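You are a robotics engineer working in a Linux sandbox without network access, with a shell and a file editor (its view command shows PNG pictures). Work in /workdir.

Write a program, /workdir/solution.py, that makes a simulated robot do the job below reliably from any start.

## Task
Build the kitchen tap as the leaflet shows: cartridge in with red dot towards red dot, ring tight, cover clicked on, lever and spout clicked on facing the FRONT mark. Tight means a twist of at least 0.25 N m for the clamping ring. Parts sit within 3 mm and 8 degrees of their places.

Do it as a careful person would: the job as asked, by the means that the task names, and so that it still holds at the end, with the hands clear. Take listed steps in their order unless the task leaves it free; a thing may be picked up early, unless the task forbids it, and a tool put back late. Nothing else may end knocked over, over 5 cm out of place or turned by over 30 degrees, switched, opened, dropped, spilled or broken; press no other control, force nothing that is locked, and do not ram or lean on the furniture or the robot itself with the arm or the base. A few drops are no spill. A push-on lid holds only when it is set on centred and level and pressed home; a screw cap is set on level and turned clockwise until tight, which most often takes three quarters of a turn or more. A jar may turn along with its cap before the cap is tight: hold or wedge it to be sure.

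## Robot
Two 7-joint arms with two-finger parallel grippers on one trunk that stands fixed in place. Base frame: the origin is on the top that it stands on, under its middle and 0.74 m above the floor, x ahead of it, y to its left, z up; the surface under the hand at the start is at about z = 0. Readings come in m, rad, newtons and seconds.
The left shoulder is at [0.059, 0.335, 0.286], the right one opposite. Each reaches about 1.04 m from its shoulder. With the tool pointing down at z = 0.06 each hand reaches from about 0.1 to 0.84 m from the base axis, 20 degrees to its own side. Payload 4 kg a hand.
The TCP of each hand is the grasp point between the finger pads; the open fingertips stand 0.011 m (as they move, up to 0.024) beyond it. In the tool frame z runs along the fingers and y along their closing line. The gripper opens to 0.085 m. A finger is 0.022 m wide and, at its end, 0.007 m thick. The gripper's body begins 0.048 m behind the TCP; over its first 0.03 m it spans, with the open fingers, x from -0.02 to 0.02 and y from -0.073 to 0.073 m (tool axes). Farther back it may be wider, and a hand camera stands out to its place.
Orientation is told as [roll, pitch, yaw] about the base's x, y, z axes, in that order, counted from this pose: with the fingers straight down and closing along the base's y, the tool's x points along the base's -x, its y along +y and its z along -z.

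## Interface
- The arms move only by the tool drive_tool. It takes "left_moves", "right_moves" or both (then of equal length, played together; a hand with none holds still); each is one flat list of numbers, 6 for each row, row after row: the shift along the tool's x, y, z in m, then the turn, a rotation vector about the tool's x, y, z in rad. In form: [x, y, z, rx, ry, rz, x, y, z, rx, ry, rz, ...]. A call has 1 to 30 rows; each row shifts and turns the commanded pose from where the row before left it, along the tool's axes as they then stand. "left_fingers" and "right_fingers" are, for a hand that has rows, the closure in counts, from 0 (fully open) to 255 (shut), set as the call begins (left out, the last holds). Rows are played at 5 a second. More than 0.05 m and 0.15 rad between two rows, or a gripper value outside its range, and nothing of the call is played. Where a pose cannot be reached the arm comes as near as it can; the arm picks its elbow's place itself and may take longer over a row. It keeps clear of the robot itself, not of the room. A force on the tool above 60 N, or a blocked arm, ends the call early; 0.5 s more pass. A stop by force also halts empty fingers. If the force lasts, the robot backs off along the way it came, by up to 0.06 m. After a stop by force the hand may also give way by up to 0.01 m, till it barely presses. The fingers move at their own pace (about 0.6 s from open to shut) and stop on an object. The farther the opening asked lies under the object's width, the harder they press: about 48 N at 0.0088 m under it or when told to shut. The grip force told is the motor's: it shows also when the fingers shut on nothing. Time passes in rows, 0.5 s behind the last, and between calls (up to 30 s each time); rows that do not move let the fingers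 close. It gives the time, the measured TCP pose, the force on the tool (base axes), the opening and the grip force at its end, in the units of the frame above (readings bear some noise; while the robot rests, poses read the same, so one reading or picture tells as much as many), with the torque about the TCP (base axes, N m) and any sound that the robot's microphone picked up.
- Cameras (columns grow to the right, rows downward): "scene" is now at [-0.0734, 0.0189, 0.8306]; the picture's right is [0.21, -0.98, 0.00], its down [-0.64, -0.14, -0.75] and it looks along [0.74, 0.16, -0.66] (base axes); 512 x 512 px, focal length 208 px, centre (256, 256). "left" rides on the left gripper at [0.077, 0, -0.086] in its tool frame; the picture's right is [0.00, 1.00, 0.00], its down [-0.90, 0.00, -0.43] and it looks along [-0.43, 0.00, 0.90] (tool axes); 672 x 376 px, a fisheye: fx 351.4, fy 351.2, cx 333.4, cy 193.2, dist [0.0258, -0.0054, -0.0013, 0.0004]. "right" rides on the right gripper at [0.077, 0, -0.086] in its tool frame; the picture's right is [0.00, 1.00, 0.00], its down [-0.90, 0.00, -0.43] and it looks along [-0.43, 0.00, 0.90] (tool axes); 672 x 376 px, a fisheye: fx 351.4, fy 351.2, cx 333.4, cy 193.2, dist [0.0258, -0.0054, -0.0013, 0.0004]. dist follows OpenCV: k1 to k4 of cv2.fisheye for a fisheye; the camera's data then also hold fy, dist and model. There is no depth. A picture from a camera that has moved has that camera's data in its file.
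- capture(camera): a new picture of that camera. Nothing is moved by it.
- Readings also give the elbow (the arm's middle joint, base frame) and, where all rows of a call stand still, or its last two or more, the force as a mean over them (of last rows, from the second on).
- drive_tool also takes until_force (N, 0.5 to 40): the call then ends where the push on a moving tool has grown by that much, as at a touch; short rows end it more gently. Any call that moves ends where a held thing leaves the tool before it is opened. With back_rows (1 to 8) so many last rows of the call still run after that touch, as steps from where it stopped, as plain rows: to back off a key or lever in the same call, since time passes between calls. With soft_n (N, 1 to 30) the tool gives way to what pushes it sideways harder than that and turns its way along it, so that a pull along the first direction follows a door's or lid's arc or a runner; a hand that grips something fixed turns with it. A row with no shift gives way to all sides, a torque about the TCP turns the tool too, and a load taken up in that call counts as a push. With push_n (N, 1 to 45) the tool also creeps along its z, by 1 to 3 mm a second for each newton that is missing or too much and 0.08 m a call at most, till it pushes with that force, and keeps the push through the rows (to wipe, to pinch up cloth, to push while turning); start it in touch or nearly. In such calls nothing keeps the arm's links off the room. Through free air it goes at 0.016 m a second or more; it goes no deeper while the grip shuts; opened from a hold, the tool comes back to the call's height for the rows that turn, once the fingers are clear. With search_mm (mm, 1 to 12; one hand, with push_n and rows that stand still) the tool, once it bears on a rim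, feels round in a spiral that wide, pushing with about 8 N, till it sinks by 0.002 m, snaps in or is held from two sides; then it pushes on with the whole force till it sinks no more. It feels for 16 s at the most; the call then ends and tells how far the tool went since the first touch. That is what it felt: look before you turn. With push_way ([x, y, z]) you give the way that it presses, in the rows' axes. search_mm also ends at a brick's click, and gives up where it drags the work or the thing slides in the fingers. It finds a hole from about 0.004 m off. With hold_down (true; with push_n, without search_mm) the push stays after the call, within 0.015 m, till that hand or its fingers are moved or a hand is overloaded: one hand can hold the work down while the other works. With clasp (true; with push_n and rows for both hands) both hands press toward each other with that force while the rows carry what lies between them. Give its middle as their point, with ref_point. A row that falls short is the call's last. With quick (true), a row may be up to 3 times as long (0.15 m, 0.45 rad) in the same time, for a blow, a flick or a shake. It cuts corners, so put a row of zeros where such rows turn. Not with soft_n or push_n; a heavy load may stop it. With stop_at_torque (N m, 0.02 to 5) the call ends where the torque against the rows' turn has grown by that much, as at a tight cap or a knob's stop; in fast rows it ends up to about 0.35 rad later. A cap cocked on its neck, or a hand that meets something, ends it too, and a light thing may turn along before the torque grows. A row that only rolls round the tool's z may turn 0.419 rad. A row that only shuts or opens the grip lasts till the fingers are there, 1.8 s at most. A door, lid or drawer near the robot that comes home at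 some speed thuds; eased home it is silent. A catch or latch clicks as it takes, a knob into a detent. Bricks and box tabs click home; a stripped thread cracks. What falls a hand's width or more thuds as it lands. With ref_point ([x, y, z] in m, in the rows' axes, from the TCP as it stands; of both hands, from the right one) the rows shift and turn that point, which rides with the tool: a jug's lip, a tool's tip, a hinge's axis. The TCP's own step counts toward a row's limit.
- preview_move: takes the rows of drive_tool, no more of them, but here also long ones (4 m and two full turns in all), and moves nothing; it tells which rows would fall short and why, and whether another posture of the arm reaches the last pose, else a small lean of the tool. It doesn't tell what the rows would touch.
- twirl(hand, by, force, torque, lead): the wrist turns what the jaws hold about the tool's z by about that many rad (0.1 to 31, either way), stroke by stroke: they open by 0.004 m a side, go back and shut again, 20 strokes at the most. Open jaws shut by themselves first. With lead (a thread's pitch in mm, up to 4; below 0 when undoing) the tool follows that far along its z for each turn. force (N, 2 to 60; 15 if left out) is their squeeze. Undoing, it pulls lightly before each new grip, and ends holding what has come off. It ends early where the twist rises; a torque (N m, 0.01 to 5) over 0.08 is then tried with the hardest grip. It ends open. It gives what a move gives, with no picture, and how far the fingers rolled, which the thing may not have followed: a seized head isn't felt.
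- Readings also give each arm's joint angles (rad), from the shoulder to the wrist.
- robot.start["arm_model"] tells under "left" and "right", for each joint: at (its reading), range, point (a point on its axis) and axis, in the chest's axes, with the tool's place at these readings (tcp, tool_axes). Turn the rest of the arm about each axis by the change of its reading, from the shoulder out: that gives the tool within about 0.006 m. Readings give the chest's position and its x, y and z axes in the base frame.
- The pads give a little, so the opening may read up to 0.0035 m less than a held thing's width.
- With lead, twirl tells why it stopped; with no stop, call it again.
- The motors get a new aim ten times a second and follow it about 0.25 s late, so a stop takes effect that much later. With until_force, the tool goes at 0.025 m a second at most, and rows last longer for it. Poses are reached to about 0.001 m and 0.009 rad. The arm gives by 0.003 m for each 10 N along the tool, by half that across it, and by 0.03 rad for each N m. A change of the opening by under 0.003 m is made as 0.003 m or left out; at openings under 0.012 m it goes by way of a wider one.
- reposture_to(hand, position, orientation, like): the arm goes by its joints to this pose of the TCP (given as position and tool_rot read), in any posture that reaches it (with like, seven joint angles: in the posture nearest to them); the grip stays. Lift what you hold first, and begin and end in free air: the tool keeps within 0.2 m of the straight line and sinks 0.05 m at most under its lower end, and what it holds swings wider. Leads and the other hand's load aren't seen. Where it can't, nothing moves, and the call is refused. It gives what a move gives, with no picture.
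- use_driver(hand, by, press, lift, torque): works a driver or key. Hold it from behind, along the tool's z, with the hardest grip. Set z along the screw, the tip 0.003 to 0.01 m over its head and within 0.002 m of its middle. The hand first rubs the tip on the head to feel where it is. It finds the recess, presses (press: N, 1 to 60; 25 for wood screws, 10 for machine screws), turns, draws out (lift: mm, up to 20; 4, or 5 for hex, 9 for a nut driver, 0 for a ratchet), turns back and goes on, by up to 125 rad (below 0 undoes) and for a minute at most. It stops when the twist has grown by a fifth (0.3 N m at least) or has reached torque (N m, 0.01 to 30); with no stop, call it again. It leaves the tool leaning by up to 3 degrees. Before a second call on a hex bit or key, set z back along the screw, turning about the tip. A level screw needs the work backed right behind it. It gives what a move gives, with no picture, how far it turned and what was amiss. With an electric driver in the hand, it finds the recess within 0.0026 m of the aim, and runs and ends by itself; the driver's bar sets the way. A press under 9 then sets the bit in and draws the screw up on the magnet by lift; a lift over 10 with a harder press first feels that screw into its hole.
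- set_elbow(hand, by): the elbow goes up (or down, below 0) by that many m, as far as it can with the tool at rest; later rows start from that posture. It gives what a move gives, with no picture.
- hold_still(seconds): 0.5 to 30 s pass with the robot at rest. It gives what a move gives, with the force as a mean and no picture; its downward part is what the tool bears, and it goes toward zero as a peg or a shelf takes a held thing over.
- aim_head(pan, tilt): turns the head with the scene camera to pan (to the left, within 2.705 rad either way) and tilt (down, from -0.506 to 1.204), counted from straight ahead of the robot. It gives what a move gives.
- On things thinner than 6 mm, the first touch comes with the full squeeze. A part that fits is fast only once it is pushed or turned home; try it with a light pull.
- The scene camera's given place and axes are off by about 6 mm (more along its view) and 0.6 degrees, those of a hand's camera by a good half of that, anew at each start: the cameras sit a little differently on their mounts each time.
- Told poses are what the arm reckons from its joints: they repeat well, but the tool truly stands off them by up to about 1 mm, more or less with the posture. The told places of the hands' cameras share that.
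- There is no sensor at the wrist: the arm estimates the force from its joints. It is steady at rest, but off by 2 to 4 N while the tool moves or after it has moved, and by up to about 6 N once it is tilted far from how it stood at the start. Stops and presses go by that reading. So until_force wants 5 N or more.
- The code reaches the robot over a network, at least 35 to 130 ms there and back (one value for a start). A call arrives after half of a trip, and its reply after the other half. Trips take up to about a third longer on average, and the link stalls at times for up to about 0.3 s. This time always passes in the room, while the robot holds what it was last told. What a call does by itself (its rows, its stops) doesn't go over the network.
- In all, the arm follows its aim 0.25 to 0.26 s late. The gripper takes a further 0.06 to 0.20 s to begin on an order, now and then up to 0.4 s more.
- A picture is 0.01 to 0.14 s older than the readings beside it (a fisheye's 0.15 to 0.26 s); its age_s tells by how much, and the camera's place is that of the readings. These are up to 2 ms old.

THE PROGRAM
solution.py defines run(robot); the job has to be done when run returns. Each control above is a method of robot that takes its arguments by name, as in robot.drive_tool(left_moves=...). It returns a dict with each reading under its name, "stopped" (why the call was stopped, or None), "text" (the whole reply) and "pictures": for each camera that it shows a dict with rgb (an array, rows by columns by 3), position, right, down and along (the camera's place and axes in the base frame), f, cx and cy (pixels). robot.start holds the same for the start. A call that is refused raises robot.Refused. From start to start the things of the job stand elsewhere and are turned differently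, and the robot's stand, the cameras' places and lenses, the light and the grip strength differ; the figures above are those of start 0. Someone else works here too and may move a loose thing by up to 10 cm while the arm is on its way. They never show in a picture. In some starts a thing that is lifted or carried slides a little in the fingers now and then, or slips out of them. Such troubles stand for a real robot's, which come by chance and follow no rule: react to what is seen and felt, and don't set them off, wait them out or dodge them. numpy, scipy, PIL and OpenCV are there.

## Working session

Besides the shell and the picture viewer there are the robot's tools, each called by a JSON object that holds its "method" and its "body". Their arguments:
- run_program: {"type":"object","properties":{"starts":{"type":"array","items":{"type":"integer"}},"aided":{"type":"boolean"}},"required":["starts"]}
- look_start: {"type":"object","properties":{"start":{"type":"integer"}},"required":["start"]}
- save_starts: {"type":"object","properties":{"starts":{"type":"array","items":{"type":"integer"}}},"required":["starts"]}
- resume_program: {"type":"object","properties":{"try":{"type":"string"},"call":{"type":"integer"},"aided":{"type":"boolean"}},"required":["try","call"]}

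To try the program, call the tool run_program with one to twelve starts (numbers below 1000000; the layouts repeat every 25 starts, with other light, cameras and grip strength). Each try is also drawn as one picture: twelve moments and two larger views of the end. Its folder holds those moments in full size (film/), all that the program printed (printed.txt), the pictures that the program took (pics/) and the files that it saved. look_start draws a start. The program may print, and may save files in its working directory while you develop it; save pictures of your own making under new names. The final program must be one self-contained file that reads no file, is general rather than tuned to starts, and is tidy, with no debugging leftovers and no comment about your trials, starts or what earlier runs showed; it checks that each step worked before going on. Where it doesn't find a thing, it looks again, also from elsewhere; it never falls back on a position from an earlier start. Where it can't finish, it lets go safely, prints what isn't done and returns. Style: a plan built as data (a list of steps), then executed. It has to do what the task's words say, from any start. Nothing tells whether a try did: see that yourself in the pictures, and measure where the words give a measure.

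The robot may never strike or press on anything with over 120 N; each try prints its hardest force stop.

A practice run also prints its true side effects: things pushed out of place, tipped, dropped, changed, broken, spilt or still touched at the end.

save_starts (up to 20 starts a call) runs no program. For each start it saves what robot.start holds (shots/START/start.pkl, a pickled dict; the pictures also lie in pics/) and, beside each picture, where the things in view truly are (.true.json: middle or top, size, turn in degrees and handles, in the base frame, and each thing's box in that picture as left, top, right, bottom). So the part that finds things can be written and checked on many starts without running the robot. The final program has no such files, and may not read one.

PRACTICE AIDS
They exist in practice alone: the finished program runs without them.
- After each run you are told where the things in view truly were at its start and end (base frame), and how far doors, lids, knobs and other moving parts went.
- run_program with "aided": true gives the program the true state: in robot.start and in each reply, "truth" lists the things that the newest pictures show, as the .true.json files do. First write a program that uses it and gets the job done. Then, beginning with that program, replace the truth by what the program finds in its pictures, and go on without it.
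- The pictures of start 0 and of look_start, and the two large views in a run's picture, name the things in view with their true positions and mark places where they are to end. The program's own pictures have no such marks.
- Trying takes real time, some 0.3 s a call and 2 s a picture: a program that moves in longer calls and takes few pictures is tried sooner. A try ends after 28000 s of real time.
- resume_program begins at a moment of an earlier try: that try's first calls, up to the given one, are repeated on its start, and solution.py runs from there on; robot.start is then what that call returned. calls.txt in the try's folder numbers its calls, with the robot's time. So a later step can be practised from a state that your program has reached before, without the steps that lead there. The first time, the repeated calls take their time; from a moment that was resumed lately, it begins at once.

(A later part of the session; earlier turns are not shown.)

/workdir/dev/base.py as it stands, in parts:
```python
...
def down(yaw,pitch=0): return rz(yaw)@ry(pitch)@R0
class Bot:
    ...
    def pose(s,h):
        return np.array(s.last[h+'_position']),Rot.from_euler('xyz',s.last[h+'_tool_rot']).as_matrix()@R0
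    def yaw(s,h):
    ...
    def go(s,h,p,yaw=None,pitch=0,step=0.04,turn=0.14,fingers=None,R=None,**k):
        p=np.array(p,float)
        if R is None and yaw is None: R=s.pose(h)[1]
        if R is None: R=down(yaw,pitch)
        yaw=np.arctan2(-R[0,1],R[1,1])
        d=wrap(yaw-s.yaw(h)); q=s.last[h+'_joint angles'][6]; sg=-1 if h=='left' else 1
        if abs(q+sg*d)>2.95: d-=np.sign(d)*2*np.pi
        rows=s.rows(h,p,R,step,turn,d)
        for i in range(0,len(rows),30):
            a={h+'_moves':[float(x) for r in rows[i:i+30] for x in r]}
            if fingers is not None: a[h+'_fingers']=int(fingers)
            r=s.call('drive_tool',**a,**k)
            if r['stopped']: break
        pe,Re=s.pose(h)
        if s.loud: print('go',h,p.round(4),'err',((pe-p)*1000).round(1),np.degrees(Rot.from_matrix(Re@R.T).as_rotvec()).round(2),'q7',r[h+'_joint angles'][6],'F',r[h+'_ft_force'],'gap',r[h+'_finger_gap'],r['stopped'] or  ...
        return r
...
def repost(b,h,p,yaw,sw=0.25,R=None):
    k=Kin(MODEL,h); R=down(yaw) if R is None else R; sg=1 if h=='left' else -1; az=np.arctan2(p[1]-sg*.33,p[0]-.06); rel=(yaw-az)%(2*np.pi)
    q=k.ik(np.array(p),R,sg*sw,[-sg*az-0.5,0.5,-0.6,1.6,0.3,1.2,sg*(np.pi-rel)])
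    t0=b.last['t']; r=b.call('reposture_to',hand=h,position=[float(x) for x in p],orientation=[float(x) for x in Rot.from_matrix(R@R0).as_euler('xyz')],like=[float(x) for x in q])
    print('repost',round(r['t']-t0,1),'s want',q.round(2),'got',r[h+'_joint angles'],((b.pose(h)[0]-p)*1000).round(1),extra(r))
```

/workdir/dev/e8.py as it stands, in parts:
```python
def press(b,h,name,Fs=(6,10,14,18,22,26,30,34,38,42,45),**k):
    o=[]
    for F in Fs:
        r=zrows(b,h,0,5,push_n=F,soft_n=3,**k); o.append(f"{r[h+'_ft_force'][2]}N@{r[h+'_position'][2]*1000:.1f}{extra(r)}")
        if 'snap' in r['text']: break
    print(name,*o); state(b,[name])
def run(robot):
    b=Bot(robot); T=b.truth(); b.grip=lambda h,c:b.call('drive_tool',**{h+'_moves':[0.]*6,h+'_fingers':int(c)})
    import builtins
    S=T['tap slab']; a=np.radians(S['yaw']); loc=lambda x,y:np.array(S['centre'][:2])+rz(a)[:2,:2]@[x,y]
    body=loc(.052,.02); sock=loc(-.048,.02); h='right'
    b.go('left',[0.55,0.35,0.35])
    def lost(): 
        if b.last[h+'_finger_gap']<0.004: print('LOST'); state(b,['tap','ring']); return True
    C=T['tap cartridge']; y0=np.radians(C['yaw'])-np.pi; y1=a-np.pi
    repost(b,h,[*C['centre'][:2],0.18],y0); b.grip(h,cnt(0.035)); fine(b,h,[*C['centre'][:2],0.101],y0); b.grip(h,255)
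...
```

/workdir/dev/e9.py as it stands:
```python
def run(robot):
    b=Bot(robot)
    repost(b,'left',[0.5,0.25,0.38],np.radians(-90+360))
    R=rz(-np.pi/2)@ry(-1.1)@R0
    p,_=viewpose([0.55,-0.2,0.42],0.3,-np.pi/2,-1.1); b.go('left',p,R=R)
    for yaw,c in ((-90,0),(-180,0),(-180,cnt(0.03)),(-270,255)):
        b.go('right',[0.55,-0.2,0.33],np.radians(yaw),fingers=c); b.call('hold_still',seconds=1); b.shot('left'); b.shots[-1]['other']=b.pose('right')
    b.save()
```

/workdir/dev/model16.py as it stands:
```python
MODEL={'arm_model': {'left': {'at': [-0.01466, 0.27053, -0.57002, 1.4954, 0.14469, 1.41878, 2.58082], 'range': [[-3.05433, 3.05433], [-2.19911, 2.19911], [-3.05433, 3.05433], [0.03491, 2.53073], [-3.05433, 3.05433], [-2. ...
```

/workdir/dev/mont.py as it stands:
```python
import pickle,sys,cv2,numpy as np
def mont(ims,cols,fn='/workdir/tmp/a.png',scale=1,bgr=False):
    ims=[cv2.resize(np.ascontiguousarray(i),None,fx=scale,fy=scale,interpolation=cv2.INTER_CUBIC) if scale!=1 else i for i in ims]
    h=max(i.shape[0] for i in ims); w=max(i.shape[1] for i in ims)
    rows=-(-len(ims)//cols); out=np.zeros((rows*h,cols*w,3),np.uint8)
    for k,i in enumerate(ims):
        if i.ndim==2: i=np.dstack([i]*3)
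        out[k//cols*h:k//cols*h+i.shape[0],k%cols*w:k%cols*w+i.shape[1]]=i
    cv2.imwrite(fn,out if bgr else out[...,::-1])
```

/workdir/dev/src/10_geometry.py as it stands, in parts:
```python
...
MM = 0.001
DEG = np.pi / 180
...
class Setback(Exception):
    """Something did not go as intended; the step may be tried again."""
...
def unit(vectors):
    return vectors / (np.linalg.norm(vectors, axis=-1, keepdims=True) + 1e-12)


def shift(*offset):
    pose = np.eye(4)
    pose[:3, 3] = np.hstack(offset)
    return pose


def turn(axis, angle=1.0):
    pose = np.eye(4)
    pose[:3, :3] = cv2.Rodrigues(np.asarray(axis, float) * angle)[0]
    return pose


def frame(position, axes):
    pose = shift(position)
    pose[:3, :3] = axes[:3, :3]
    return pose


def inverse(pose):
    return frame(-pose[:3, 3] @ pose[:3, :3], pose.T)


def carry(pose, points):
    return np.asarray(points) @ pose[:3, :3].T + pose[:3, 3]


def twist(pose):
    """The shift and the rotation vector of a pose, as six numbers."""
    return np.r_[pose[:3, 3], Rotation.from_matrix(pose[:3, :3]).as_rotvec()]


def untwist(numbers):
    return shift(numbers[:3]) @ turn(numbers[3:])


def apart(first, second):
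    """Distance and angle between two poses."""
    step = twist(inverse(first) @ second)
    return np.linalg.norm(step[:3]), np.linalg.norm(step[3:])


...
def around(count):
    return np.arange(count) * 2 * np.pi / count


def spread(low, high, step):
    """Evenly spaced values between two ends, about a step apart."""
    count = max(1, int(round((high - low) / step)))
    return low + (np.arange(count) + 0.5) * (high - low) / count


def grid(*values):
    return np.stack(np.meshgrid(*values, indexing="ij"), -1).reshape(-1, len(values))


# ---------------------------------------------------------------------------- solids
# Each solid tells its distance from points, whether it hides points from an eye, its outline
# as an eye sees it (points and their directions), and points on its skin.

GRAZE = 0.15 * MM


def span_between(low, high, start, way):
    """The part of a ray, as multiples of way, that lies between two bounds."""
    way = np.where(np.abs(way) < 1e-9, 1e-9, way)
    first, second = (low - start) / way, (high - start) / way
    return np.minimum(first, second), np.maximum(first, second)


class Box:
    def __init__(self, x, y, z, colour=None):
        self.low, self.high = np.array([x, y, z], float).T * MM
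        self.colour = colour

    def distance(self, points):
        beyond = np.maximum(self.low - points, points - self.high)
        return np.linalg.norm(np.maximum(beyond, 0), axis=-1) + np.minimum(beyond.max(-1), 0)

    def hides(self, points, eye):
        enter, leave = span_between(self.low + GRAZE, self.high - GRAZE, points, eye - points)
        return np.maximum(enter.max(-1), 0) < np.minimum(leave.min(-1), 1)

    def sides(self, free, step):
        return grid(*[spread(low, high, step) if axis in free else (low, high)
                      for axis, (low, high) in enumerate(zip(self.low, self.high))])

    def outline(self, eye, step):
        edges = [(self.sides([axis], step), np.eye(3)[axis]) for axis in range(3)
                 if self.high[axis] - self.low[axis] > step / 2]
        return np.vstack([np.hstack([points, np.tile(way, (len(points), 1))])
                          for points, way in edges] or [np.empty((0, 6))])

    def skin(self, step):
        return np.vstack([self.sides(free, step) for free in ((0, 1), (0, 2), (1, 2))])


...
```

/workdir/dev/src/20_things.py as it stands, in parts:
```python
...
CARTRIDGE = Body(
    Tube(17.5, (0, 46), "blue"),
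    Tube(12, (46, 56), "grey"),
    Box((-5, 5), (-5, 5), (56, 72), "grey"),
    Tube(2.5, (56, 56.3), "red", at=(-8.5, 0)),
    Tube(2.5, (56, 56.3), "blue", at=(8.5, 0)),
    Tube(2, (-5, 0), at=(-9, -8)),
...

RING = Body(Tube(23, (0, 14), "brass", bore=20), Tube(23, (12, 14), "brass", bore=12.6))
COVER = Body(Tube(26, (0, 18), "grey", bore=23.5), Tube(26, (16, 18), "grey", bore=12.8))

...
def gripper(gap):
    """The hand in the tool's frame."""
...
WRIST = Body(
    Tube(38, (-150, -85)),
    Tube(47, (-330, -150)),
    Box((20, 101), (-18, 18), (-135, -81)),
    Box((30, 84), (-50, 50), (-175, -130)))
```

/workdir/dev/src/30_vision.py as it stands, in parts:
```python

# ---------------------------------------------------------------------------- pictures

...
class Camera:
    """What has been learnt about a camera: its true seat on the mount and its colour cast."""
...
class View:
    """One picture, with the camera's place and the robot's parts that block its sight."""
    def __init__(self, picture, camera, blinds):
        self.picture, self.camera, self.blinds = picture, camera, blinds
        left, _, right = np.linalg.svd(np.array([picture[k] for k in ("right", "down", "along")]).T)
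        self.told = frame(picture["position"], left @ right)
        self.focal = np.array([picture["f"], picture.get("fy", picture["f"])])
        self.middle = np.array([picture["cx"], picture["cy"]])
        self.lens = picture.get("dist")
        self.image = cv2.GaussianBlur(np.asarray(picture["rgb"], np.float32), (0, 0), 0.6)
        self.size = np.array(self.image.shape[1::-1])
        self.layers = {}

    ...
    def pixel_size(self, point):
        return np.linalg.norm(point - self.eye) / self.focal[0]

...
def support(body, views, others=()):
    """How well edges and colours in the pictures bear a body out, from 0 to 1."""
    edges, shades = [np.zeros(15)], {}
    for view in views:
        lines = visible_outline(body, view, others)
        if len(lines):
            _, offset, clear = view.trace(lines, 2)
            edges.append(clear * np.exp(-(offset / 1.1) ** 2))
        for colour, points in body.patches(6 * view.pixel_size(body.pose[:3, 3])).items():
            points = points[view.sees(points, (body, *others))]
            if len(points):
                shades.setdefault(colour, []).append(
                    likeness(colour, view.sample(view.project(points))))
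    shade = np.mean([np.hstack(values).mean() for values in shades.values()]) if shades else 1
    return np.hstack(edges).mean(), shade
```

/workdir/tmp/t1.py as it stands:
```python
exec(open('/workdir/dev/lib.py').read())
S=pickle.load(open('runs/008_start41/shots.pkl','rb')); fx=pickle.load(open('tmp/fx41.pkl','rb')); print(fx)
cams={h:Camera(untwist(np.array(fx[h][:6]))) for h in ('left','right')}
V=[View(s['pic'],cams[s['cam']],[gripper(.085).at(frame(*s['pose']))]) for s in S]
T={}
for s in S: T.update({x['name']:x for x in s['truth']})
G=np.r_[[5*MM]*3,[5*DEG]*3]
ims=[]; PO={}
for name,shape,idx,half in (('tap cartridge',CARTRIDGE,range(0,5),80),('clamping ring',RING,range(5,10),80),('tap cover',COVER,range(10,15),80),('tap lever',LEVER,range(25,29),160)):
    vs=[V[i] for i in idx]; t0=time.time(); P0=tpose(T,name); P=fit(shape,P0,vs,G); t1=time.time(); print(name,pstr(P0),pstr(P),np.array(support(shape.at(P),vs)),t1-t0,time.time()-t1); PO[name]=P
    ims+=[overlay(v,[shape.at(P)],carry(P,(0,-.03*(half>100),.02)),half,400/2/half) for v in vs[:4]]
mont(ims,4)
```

View /workdir/tmp/a.png

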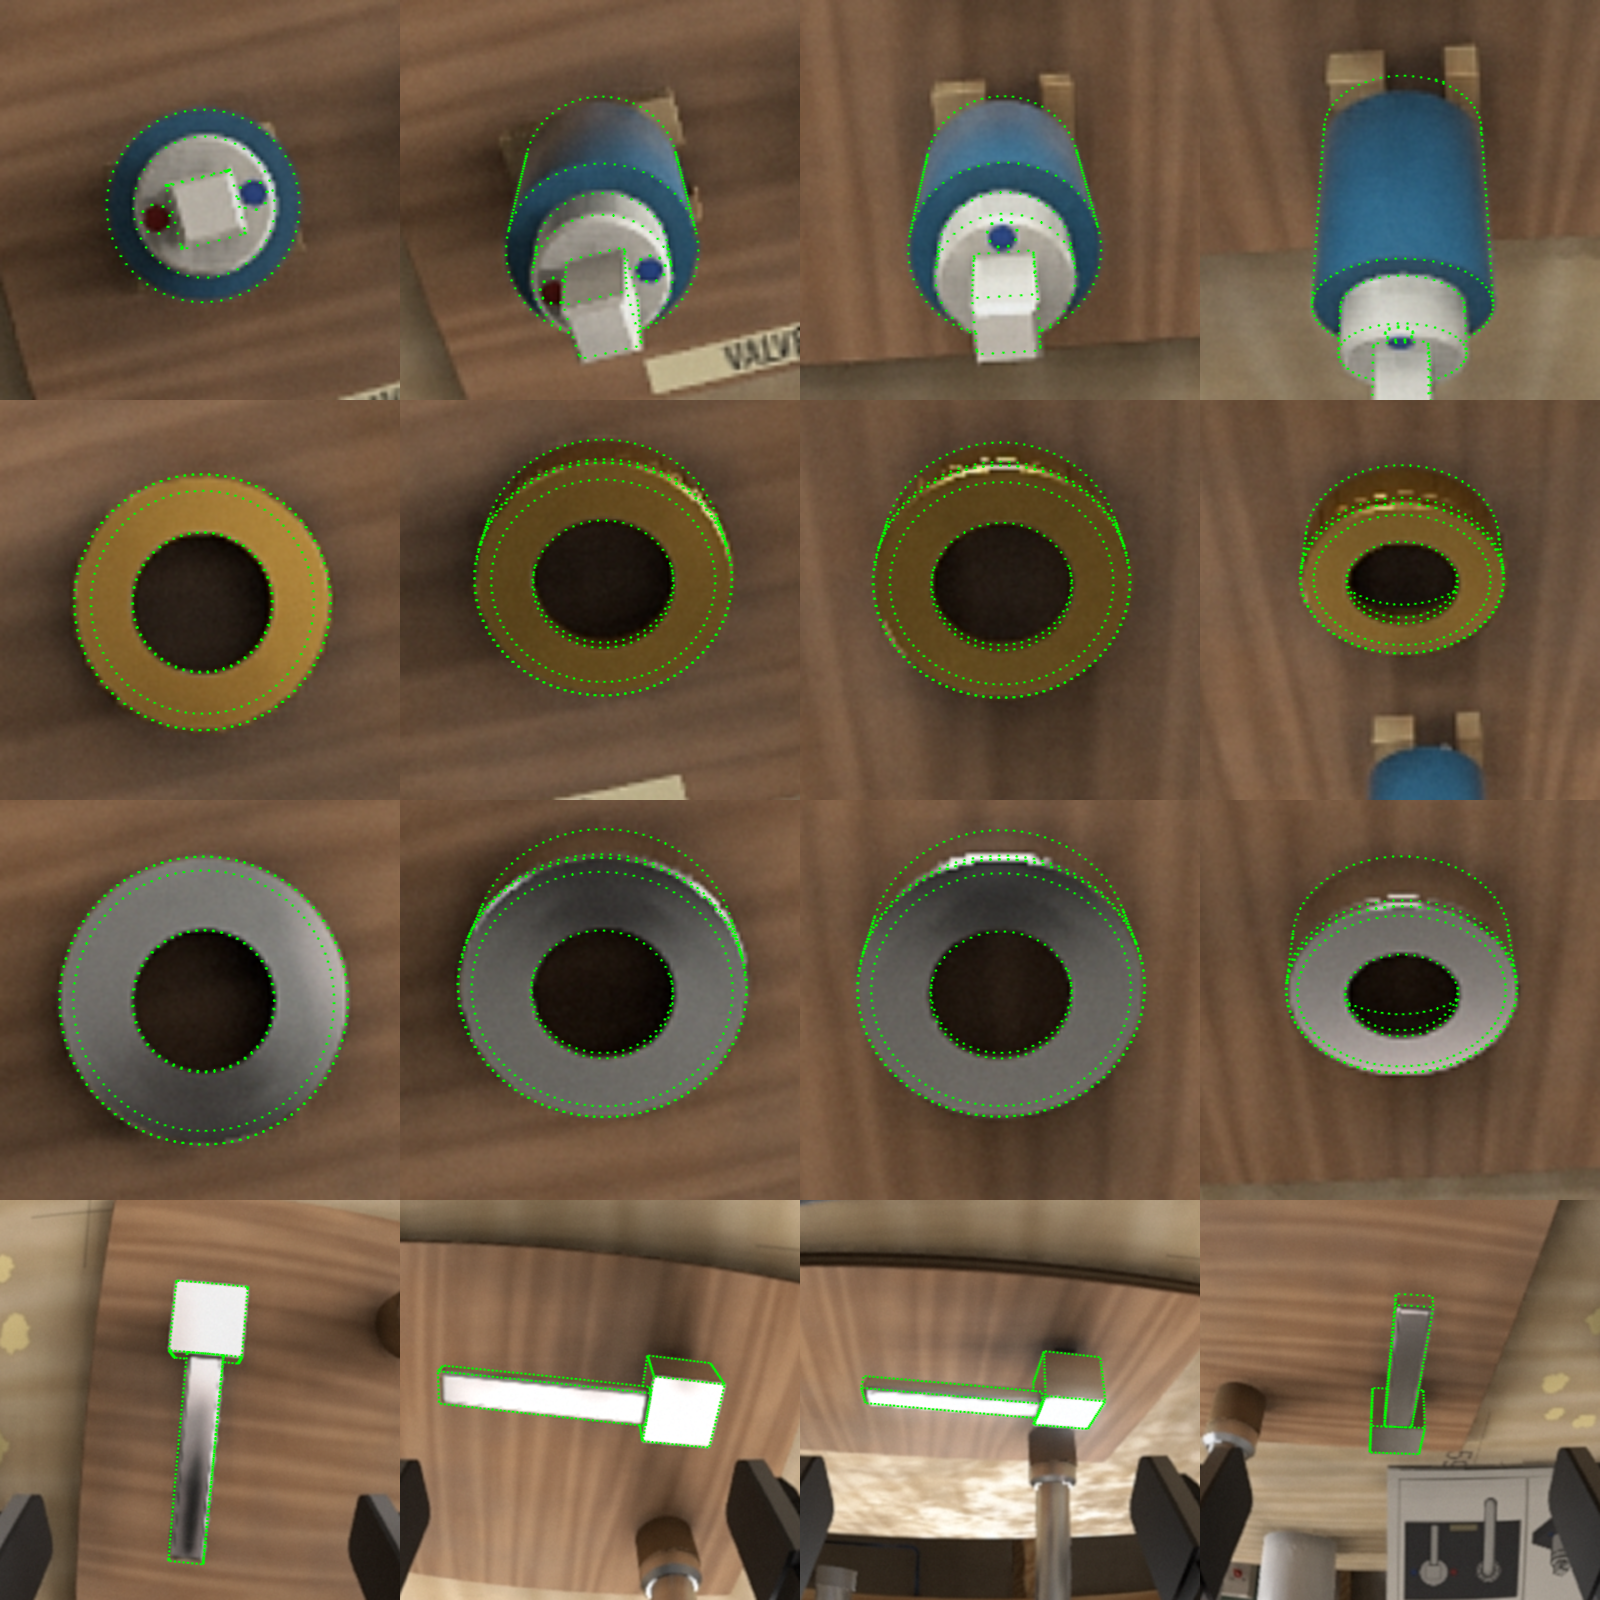

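```bash
cd /workdir/dev/src
python - <<'E'
s=open('10_geometry.py').read()
i=s.index('# ---------------------------------------------------------------------------- solids')
s=s[:i]+'''# ---------------------------------------------------------------------------- solids
# A solid tells its distance from points and whether it hides points from an eye. It also gives
# points on its skin, and its creases and silhouette as lines: a point and a direction per row.

GRAZE = 0.15 * MM
CREASE_STEP = 0.25 * MM
NO_LINES = np.empty((0, 6))


def span_between(low, high, start, way):
    """The part of a ray, as multiples of way, that lies between two bounds."""
    way = np.where(np.abs(way) < 1e-9, 1e-9, way)
    first, second = (low - start) / way, (high - start) / way
    return np.minimum(first, second), np.maximum(first, second)


class Box:
    def __init__(self, x, y, z, colour=None):
        self.low, self.high = np.array([x, y, z], float).T * MM
        self.colour = colour

    def distance(self, points):
        beyond = np.maximum(self.low - points, points - self.high)
        return np.linalg.norm(np.maximum(beyond, 0), axis=-1) + np.minimum(beyond.max(-1), 0)

    def hides(self, points, eye):
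        enter, leave = span_between(self.low + GRAZE, self.high - GRAZE, points, eye - points)
        solid = (self.high - self.low).min() > 2 * GRAZE
        return solid & (np.maximum(enter.max(-1), 0) < np.minimum(leave.min(-1), 1))

    def sides(self, free, step):
        return grid(*[spread(low, high, step) if axis in free else (low, high)
                      for axis, (low, high) in enumerate(zip(self.low, self.high))])

    def skin(self, step):
        return np.vstack([self.sides(free, step) for free in ((0, 1), (0, 2), (1, 2))])

    def creases(self):
        lines = []
        for axis, way in enumerate(np.eye(3)):
            points = self.sides([axis], CREASE_STEP)
            points = points[np.lexsort(np.delete(points, axis, 1).T)]
            lines.append(np.c_[points, np.tile(way, (len(points), 1))])
        return np.vstack(lines)

    def silhouette(self, eye, step):
        return NO_LINES


class Tube:
    """An upright cylinder, hollow if it has a bore."""

    def __init__(self, radius, z, colour=None, bore=0, at=(0, 0)):
        self.radius, self.bore, self.colour = radius * MM, bore * MM, colour
        self.low, self.high = np.array(z, float) * MM
        self.at = np.array(at, float) * MM
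        self.walls = [self.radius, self.bore] if bore else [self.radius]

    def distance(self, points):
        out = np.linalg.norm(points[..., :2] - self.at, axis=-1)
        across = np.maximum(out - self.radius, self.bore - out if self.bore else -1)
        along = np.maximum(self.low - points[..., 2], points[..., 2] - self.high)
        return (np.hypot(np.maximum(across, 0), np.maximum(along, 0))
                + np.minimum(np.maximum(across, along), 0))

    def hides(self, points, eye):
        way = eye - points
        enter, leave = span_between(self.low + GRAZE, self.high - GRAZE, points[:, 2], way[:, 2])
        start, flat = points[:, :2] - self.at, way[:, :2]
        speed = (flat ** 2).sum(1) + 1e-15
        nearest = -(start * flat).sum(1) / speed
        miss = ((start + nearest[:, None] * flat) ** 2).sum(1)
        half = np.sqrt(np.maximum((self.radius - GRAZE) ** 2 - miss, 0) / speed)
        enter = np.maximum(np.maximum(enter, nearest - half), 0)
        leave = np.minimum(np.minimum(leave, nearest + half), 1)
        widest = miss + speed * np.maximum((enter - nearest) ** 2, (leave - nearest) ** 2)
        solid = self.high - self.low > 2 * GRAZE
        return solid & (enter < leave) & (widest > (self.bore + GRAZE) ** 2)

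    def rings(self, radius, heights, step):
        height, angle = grid(heights, around(max(6, int(2 * np.pi * radius / step)))).T
        cos, sin = np.cos(angle), np.sin(angle)
        return np.c_[self.at + radius * np.c_[cos, sin], height, -sin, cos, 0 * cos]

    def skin(self, step):
        walls = [self.rings(radius, spread(self.low, self.high, step), step)
                 for radius in self.walls]
        ends = [self.rings(radius, (self.low, self.high), step)
                for radius in spread(self.bore, self.radius, step)]
        return np.vstack(walls + ends)[:, :3]

    def creases(self):
        return np.vstack([self.rings(radius, (self.low, self.high), CREASE_STEP)
                          for radius in self.walls])

    def silhouette(self, eye, step):
        towards = eye[:2] - self.at
        if np.linalg.norm(towards) < 1.2 * self.radius or self.high - self.low < step:
            return NO_LINES
        aside = np.arccos(self.radius / np.linalg.norm(towards)) * np.array([-1, 1])
        angle, height = grid(np.arctan2(towards[1], towards[0]) + aside,
                             spread(self.low, self.high, step)).T
        return np.c_[self.at + self.radius * np.c_[np.cos(angle), np.sin(angle)], height,
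                     np.tile(Z, (len(height), 1))]


class Pipe:
    """A round bar along a path of straight pieces."""

    def __init__(self, radius, path, colour=None):
        self.radius, self.path, self.colour = radius * MM, np.array(path, float) * MM, colour

    def core(self, step):
        pieces = np.diff(self.path, axis=0)
        ends = np.r_[0, np.cumsum(np.linalg.norm(pieces, axis=1))]
        marks = spread(0, ends[-1], step)
        piece = np.searchsorted(ends, marks) - 1
        ways = unit(pieces)[piece]
        return self.path[piece] + ways * (marks - ends[piece])[:, None], ways

    def distance(self, points):
        offset, pieces = points[..., None, :] - self.path[:-1], np.diff(self.path, axis=0)
        part = np.clip((offset * pieces).sum(-1) / (pieces ** 2).sum(-1), 0, 1)
        return np.linalg.norm(offset - part[..., None] * pieces, axis=-1).min(-1) - self.radius

    def hides(self, points, eye):
        core = self.core(self.radius / 2)[0][1:-1] - eye
        ways, length = unit(points - eye), np.linalg.norm(points - eye, axis=1)
        along = ways @ core.T
        nearest = np.clip(along, 0, length[:, None])
        miss = (core ** 2).sum(1) - 2 * along * nearest + nearest ** 2
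        return miss.min(1) < (0.95 * self.radius) ** 2

    def skin(self, step):
        core, ways = self.core(step)
        first = unit(np.cross(ways, (1, 0.01, 0.02)))
        second = np.cross(ways, first)
        return np.vstack([core + self.radius * (first * np.cos(angle) + second * np.sin(angle))
                          for angle in around(max(6, int(2 * np.pi * self.radius / step)))])

    def creases(self):
        return NO_LINES

    def silhouette(self, eye, step):
        core, ways = self.core(step)
        towards = eye - core
        towards -= ways * (towards * ways).sum(1, keepdims=True)
        lean = np.minimum(self.radius / (np.linalg.norm(towards, axis=1, keepdims=True) + 1e-9), 1)
        aside = np.cross(ways, unit(towards)) * np.sqrt(1 - lean ** 2)
        lines = [np.c_[core + self.radius * (unit(towards) * lean + side * aside), ways]
                 for side in (-1, 1)]
        return np.vstack(lines)[np.tile(lean[:, 0] < 0.8, 2)]


class Body:
    """Solids that hold together, at a pose. A body can be a solid of another body."""

    def __init__(self, *solids, pose=np.eye(4), known=None):
        self.solids, self.pose, self.back = solids, pose, inverse(pose)
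        self.known = {} if known is None else known

    def at(self, pose):
        return Body(*self.solids, pose=pose, known=self.known)

    def recall(self, key, work):
        if key not in self.known:
            self.known[key] = work()
        return self.known[key]

    def lines(self, local):
        return np.c_[carry(self.pose, local[:, :3]), local[:, 3:] @ self.pose[:3, :3].T]

    def distance(self, points):
        points = carry(self.back, points)
        return np.min([solid.distance(points) for solid in self.solids], axis=0)

    def hides(self, points, eye):
        points, eye = carry(self.back, points), carry(self.back, eye)
        return np.any([solid.hides(points, eye) for solid in self.solids], axis=0)

    def skin(self, step):
        return carry(self.pose, self.recall(
            step, lambda: np.vstack([solid.skin(step) for solid in self.solids])))

    def creases(self, every=1):
        return self.lines(self.recall("creases", self.true_creases)[::every])

    def true_creases(self):
        """The solids' creases, without those where two solids join flush."""
        lines = np.vstack([solid.creases() for solid in self.solids])
        first = unit(np.cross(lines[:, 3:], np.where(np.abs(lines[:, 5:]) > 0.9, X, Z)))
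        second = np.cross(lines[:, 3:], first)
        local = self.at(np.eye(4))
        filled = sum(local.distance(lines[:, :3] + GRAZE / 3 * (a * first + b * second)) < 0
                     for a, b in itertools.product((-1, 1), repeat=2))
        return lines[filled % 2 == 1]

    def silhouette(self, eye, step):
        eye = carry(self.back, eye)
        return self.lines(np.vstack([solid.silhouette(eye, step) for solid in self.solids]))

    def outline(self, eye, step):
        return np.vstack([self.creases(max(1, round(step / CREASE_STEP))),
                          self.silhouette(eye, step)])

    def patches(self, step):
        """Pairs of a colour's name and the points on the skin that bear it."""
        own = [patch for solid in self.solids for patch in (
            solid.patches(step) if isinstance(solid, Body) else [(solid.colour, solid.skin(step))])]
        return [(colour, carry(self.pose, points)) for colour, points in own if colour]

    def nearness(self, points, within):
        """Like distance, but saves the work for points farther off than asked."""
        def bounds():
            skin = self.at(np.eye(4)).skin(0.01) / MM
            return Box(*zip(skin.min(0) - 2, skin.max(0) + 2))
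        distance = self.recall("bounds", bounds).distance(carry(self.back, points))
        near = distance < within
        if near.any():
            distance[near] = self.distance(points[near])
        return distance
'''
open('10_geometry.py','w').write(s)
s=open('20_things.py').read()
s=s.replace('''    Tube(17.5, (0, 46), "blue"),
    Tube(12, (46, 56), "grey"),
    Box((-5, 5), (-5, 5), (56, 72), "grey"),
    Tube(2.5, (56, 56.3), "red", at=(-8.5, 0)),
    Tube(2.5, (56, 56.3), "blue", at=(8.5, 0)),''','''    Tube(17.5, (0, 42), "blue"),
    Tube(12, (42, 54), "grey"),
    Box((-5, 5), (-5, 5), (54, 72), "grey"),
    Tube(2.3, (54, 54.2), "red", at=(-8.5, 0)),
    Tube(2.3, (54, 54.2), "blue", at=(8.5, 0)),''')
s=s.replace('Tube(23, (12, 14), "brass", bore=12.6)','Tube(20.5, (12, 14), "brass", bore=12.6)').replace('Tube(26, (16, 18), "grey", bore=12.8)','Tube(24, (16, 18), "grey", bore=12.8)')
open('20_things.py','w').write(s)
s=open('30_vision.py').read()
s=s.replace('body.patches(6 * view.pixel_size(body.pose[:3, 3])).items():','body.patches(6 * view.pixel_size(body.pose[:3, 3])):')
open('30_vision.py','w').write(s)
E
cat > 40_motion.py <<'E'


# ---------------------------------------------------------------------------- arms and hands

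TOOL_DOWN = turn(Y, np.pi)
LINK_RADIUS = 0.055
FULL_GAP = 0.085
TABLE = Body(Box((-600, 1400), (-1000, 1000), (-50, 0)))
TRUNK = Body(Pipe(60, [(0, 0, 0), (-80, 0, 850)]))


def zyz_angles(turns):
    """Both sets of angles about z, y and z that make each turn."""
    first = np.stack([np.arctan2(turns[..., 1, 2], turns[..., 0, 2]),
                      np.arccos(np.clip(turns[..., 2, 2], -1, 1)),
                      np.arctan2(turns[..., 2, 1], -turns[..., 2, 0])], -1)
    second = (first * (1, -1, 1) + (2 * np.pi, np.pi, 2 * np.pi)) % (2 * np.pi) - np.pi
    return first, second


class Arm:
    """Where joint angles put an arm, and which joint angles reach a pose."""

    SWIVELS = np.arange(-80, 81, 10) * DEG
    JOINT_ROOM = np.array([0.25, 0.15, 0.25, 0.15, 0.25, 0.12, 0.3])

    def __init__(self, start, side):
        model = start["arm_model"][side]
        chest = frame(start["chest position"], np.transpose(start["chest axes"]))
        self.read_at = np.array(model["at"])
        self.points = carry(chest, model["point"])
        self.axes = unit(model["axis"] @ chest[:3, :3].T)
        self.tool = chest @ frame(model["tcp"], np.transpose(model["tool_axes"]))
        self.low, self.high = np.transpose(model["range"])
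        (self.upright,), (links,) = self.forward(np.zeros((1, 7)))
        self.shoulder = links[0]
        self.lengths = np.diff(np.r_[links[:, 2], self.upright[2, 3]])
        nudged = self.forward(np.eye(7) * 0.1)[0]
        self.signs = np.sign([twist(pose @ inverse(self.upright))[3:].sum() for pose in nudged])
        self.outward = np.sign(self.shoulder[1])

    def forward(self, joints):
        """The tool's pose and the places of shoulder, elbow and wrist for rows of angles."""
        pose, places = np.eye(4), []
        for point, axis, angles in zip(self.points, self.axes, (joints - self.read_at).T):
            step = np.tile(np.eye(4), (len(joints), 1, 1))
            step[:, :3, :3] = Rotation.from_rotvec(np.outer(angles, axis)).as_matrix()
            step[:, :3, 3] = point - step[:, :3, :3] @ point
            pose = pose @ step
            places.append((pose @ np.r_[point, 1])[:, :3])
        return pose @ self.tool, np.stack(places[1::2], 1)

    def solutions(self, pose):
        """Joint angles for every swivel of the elbow and branch; NaN where they don't do."""
        upper, lower, hand = self.lengths
        line = pose[:3, 3] - hand * pose[:3, 2] - self.shoulder
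        length = np.linalg.norm(line)
        bend = np.arccos(np.clip((length ** 2 - upper ** 2 - lower ** 2) / (2 * upper * lower), -1, 1))
        rise = np.arctan2(lower * np.sin(bend), upper + lower * np.cos(bend))
        left = unit(np.cross(Z, line))
        out = np.outer(np.cos(self.SWIVELS), np.cross(unit(line), left)) + np.outer(
            np.sin(self.SWIVELS), left)
        along, hinge = unit(line) * np.cos(rise) + out * np.sin(rise), np.cross(out, unit(line))
        upper_arm = np.stack([np.cross(hinge, along), hinge, along], -1)
        wrist = ((upper_arm @ turn(Y, bend)[:3, :3]).transpose(0, 2, 1)
                 @ pose[:3, :3] @ self.upright[:3, :3].T)
        joints = self.signs * np.vstack([
            np.c_[first, np.full(len(first), bend), last]
            for first, last in itertools.product(zyz_angles(upper_arm), zyz_angles(wrist))])
        usable = ((joints > self.low + self.JOINT_ROOM) & (joints < self.high - self.JOINT_ROOM))
        return np.where(usable.all(1, keepdims=True) & (bend > 0.35), joints, np.nan)

    def postures(self, poses):
        """Ways to pass through nearby poses in one posture, with how awkward each is."""
        joints = np.array([self.solutions(pose) for pose in poses])
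        room = np.minimum(joints - self.low, self.high - joints)[..., ::2]
        awkward = (np.exp(-room / 0.35).sum(-1) * 3
                   + 2 * np.exp(-(joints[..., [1, 5]] / 0.35) ** 2).sum(-1)
                   + 2 * np.exp(-joints[..., 3] / 0.4)).max(0)
        awkward += np.tile((self.SWIVELS * self.outward - 0.25) ** 2, 4)
        usable = np.isfinite(awkward) & (np.abs(np.diff(joints, axis=0)) < 1.7).all((0, 2))
        return joints[:, usable], awkward[usable]

    def link_points(self, joints):
        shoulder, elbow, wrist = np.moveaxis(self.forward(joints)[1], 1, 0)
        return np.stack([shoulder + (elbow - shoulder) * part for part in (0.5, 0.65, 0.8)]
                        + [elbow + (wrist - elbow) * part for part in np.linspace(0, 1, 7)], 1)


def clearance(points, bodies, within=0.03):
    """The least distance of each set of points from the bodies, up to a limit."""
    return np.min([np.full(points.shape[:-2], within)]
                  + [body.nearness(points, within).min(-1) for body in bodies], axis=0)


def along_poses(poses, points):
    poses = np.asarray(poses)
    return points @ poses[:, :3, :3].transpose(0, 2, 1) + poses[:, None, :3, 3]


def between(first, last, count):
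    step = twist(inverse(first) @ last)
    return [first @ untwist(step * part) for part in np.linspace(0, 1, count + 1)[1:]]


class Link:
    """The robot, its newest readings and the snaps that it has heard."""

    def __init__(self, robot):
        self.robot, self.readings, self.snaps = robot, robot.start, 0

    def call(self, control, **arguments):
        try:
            self.readings = getattr(self.robot, control)(**arguments)
        except self.robot.Refused as refusal:
            raise Setback(f"{control} was refused: {refusal}") from None
        self.snaps += any("heard" in line and ("snap" in line or "click" in line)
                          for line in self.readings["text"].splitlines())
        return self.readings

    def picture(self, camera):
        return self.robot.capture(camera=camera)["pictures"][camera]


@dataclass
class Load:
    """A part in a hand, with its pose in the tool's frame."""
    part: "Part"
    hold: np.ndarray
    width: float


class Hand:
    def __init__(self, link, side):
        self.link, self.side = link, side
        self.arm = Arm(link.readings, side)
        self.camera = Camera()
        self.load = None
        self.lens = inverse(self.pose) @ View(link.readings["pictures"][side], self.camera, ()).told

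    def reading(self, name):
        return np.array(self.link.readings[f"{self.side}_{name}"], float)

    @property
    def pose(self):
        axes = Rotation.from_euler("xyz", self.reading("tool_rot")).as_matrix()
        return frame(self.reading("position"), axes) @ TOOL_DOWN

    @property
    def joints(self):
        return self.reading("joint angles")

    @property
    def gap(self):
        return float(np.clip(self.reading("finger_gap"), 0, FULL_GAP))

    @property
    def push(self):
        """How hard the tool bears down."""
        return self.reading("ft_force")[2]

    def bodies(self):
        links = self.arm.forward(self.joints[None])[1][0] / MM
        return [Body(Pipe(LINK_RADIUS / MM, [links[0] * (1, 1, 0), *links])),
                WRIST.at(self.pose), gripper(self.gap).at(self.pose)]

    def drive(self, rows, **options):
        moves = {f"{self.side}_moves": [float(number) for number in np.ravel(rows)]}
        return self.link.call("drive_tool", **moves, **options)["stopped"]

    def slide(self, pose, step=0.02, **options):
        """Moves straight to a pose. Tells why it was stopped, if it was."""
        distance, angle = apart(self.pose, pose)
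        poses = [self.pose, *between(self.pose, pose, int(max(distance / step, angle / 0.1)) + 1)]
        rows = [twist(inverse(first) @ second) for first, second in zip(poses, poses[1:])]
        for first in range(0, len(rows), 30):
            stopped = self.drive(rows[first:first + 30], **options)
            if stopped:
                return stopped
        return None

    def settle(self, seconds=0.7):
        self.link.call("hold_still", seconds=seconds)

    def line_up(self, pose):
        """Goes to a nearby pose in free air as exactly as the readings allow."""
        for _ in range(4):
            self.settle(0.5)
            distance, angle = apart(self.pose, pose)
            if distance < 0.15 * MM and angle < 0.2 * DEG:
                return
            self.slide(pose)

    def fingers(self, gap):
        counts = int(round(255 * (1 - np.clip(gap / FULL_GAP, 0, 1))))
        self.drive(np.zeros(6), **{f"{self.side}_fingers": counts})

    def reposture(self, pose, joints):
        angles = Rotation.from_matrix((pose @ TOOL_DOWN)[:3, :3]).as_euler("xyz")
        return self.link.call("reposture_to", hand=self.side, position=pose[:3, 3].tolist(),
                              orientation=angles.tolist(), like=joints.tolist())["stopped"]

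    def look(self):
        self.settle()
        return View(self.link.picture(self.side), self.camera, [gripper(self.gap).at(self.pose)])

    def postures(self, poses, obstacles):
        """Joint angles at the first pose from which all poses are reached, the best first."""
        joints, awkward = self.arm.postures(poses)
        if not len(awkward):
            return []
        links = np.hstack([self.arm.link_points(each) for each in joints])
        free = clearance(links, obstacles, 0.1) > LINK_RADIUS + 0.025
        cost = awkward + np.abs(joints[0] - self.joints) @ (0.4, 0.4, 0.4, 0.2, 0.3, 0.3, 0.1)
        return [joints[0, index] for index in np.argsort(cost) if free[index]]

    def hull(self, step=0.015):
        """Points all over the hand and what it holds, in the tool's frame."""
        points = [gripper(self.gap).skin(step), WRIST.skin(0.03)]
        if self.load:
            points.append(self.load.part.shape.at(self.load.hold).skin(0.01))
        return np.vstack(points)

    def leg_is_clear(self, first, last, obstacles):
        joints = np.linspace(first, last, int(np.abs(last - first).max() / 0.06) + 5)
        poses = self.arm.forward(joints)[0]
        places = poses[:, :3, 3]
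        line = Pipe(0, (places[[0, -1]] + [[0], [1e-6]]) / MM)
        if line.distance(places).max() > 0.17 or places[:, 2].min() < places[[0, -1], 2].min() - 0.04:
            return False
        links = clearance(self.arm.link_points(joints), obstacles, LINK_RADIUS + 0.02)
        if links.min() < min(links[0], links[-1]) - 0.005:
            return False
        room = clearance(along_poses(poses, self.hull()), obstacles, 0.03)
        gone = np.linalg.norm(places - places[0], axis=1)
        left = np.linalg.norm(places - places[-1], axis=1)
        wanted = np.minimum(0.028, np.minimum(room[0] + 0.1 * gone, room[-1] + 0.1 * left) - 0.003)
        return (room > wanted).all()

    def routes(self, poses, obstacles):
        """Clear ways to the first pose, each a list of poses with joint angles; low ones first."""
        def raised(pose, joints, height):
            if pose[2, 3] > height - 0.02:
                return []
            above = shift(0, 0, height - pose[2, 3]) @ pose
            options = self.arm.solutions(above)
            change = np.nan_to_num(np.abs(options - joints).sum(1), nan=np.inf)
            return [(above, options[change.argmin()])] if change.min() < 3 else []

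        postures = self.postures(poses, obstacles)
        tried = set()
        for choice in (postures[:1], postures[1:16:3]):
            for height, joints in itertools.product((0, 0.17, 0.23, 0.3, 0.38), choice):
                route = (raised(self.pose, self.joints, height) + raised(poses[0], joints, height)
                         + [(poses[0], joints)])
                stops = np.array([self.joints] + [angles for _, angles in route])
                if stops.tobytes() not in tried and all(
                        self.leg_is_clear(*leg, obstacles) for leg in zip(stops, stops[1:])):
                    yield route
                tried.add(stops.tobytes())
E
cd /workdir; cat > tmp/t2.py <<'E'
exec(open('/workdir/dev/lib.py').read())
class R: pass
for n in (0,6,7):
    r=R(); r.start=pickle.load(open(f'shots/{n}/start.pkl','rb')); L=Link(r)
    for h in('left','right'):
        H=Hand(L,h); a=H.arm
        J=a.solutions(H.pose); ok=np.isfinite(J[:,0]); P,_=a.forward(J[ok]); e=np.array([apart(p,H.pose) for p in P])
        print(n,h,a.signs,a.lengths,ok.sum(),e.max(0)*1000, H.joints, J[np.nanargmin(np.abs(J-H.joints).sum(1))])
        t=time.time(); goal=shift(.36,a.outward*.48,.42)@turn(Z,np.pi/2*a.outward)@TOOL_DOWN
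        rt=next(H.routes([goal],[TABLE,TRUNK]),None); print('   ',time.time()-t,[j for p,j in rt or []], len(H.hull()))
print(H.lens)
E
python tmp/t2.py; python tmp/t1.py
```

```text
0 left [-1.  1.  1.  1.  1.  1.  1.] [0.42 0.31 0.31] 43 [25.53  1.09] [-0.14  0.29 -0.72  1.58  0.19  1.34  2.55] [-0.02  0.25 -0.56  1.6   0.14  1.33  2.58]
    0.025325536727905273 [array([-1.62,  0.4 , -1.75,  1.45,  0.4 ,  1.75,  1.51])] 530
0 right [ 1.  1. -1.  1. -1.  1. -1.] [0.42 0.31 0.31] 45 [26.79  0.83] [-0.43  0.57 -1.07  1.53  0.5   1.34  2.46] [-0.41  0.51 -1.02  1.55  0.45  1.32  2.48]
    0.006414175033569336 [array([-1.57,  0.5 , -1.85,  1.45,  0.49,  1.81,  1.38])] 530
6 left [-1.  1.  1.  1.  1.  1.  1.] [0.42 0.31 0.31] 46 [25.46  0.28] [ 2.3  -0.75  1.38  1.54  0.74  1.72  2.29] [ 2.35 -0.7   1.42  1.51  0.7   1.71  2.29]
    0.006880521774291992 [array([ 1.57, -0.5 ,  1.29,  1.45,  0.49,  1.81,  1.38])] 530
6 right [ 1.  1. -1.  1. -1.  1. -1.] [0.42 0.31 0.31] 31 [24.97  0.48] [ 0.11  0.35 -0.5   1.57  0.17  1.26  2.51] [ 0.16  0.34 -0.45  1.58  0.15  1.26  2.51]
    0.007298707962036133 [array([-1.62,  0.4 , -1.75,  1.45,  0.4 ,  1.75,  1.51])] 530
7 left [-1.  1.  1.  1.  1.  1.  1.] [0.42 0.31 0.31] 45 [26.65  0.35] [-0.5   0.57 -1.14  1.54  0.52  1.37  2.46] [-0.55  0.59 -1.26  1.56  0.57  1.41  2.39]
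    0.006669282913208008 [array([-1.57,  0.5 , -1.85,  1.45,  0.49,  1.81,  1.38])] 530
7 right [ 1.  1. -1.  1. -1.  1. -1.] [0.42 0.31 0.31] 48 [26.73  0.27] [ 0.77  0.57  1.29  1.57 -0.55  1.42 -2.58] [ 0.75  0.59  1.25  1.55 -0.57  1.41 -2.6 ]
    0.013069629669189453 [array([ 1.57, -0.5 ,  1.29,  1.45,  0.49,  1.81,  1.38])] 530
[[ 0.   -0.9  -0.43  0.08]
 [ 1.    0.    0.    0.  ]
 [-0.   -0.43  0.9  -0.09]
 [ 0.    0.    0.    1.  ]]
{'left': array([ 0.  ,  0.  ,  0.  , -0.  , -0.  , -0.01]), 'right': array([-0.  ,  0.  ,  0.  ,  0.  , -0.  , -0.01])}
tap cartridge (518.0,-305.0,18.5) yaw 95.0 tilt 0.0 (517.5,-305.3,18.5) yaw 94.6 tilt 0.6 [0.59 0.66] 0.10896801948547363 0.04300427436828613
clamping ring (511.0,-221.0,9.0) yaw 95.0 tilt 0.0 (510.7,-221.2,9.0) yaw 95.0 tilt 0.4 [0.63 0.69] 0.09296393394470215 0.01941704750061035
tap cover (415.0,-271.0,9.0) yaw 95.0 tilt 0.0 (414.5,-271.3,8.8) yaw 95.0 tilt 1.5 [0.59 0.68] 0.07903885841369629 0.02054905891418457
tap lever (401.3,202.4,18.9) yaw 85.0 tilt 2.0 (400.3,201.7,18.2) yaw 85.4 tilt 2.3 [0.51 0.68] 0.059792518615722656 0.015302658081054688
```

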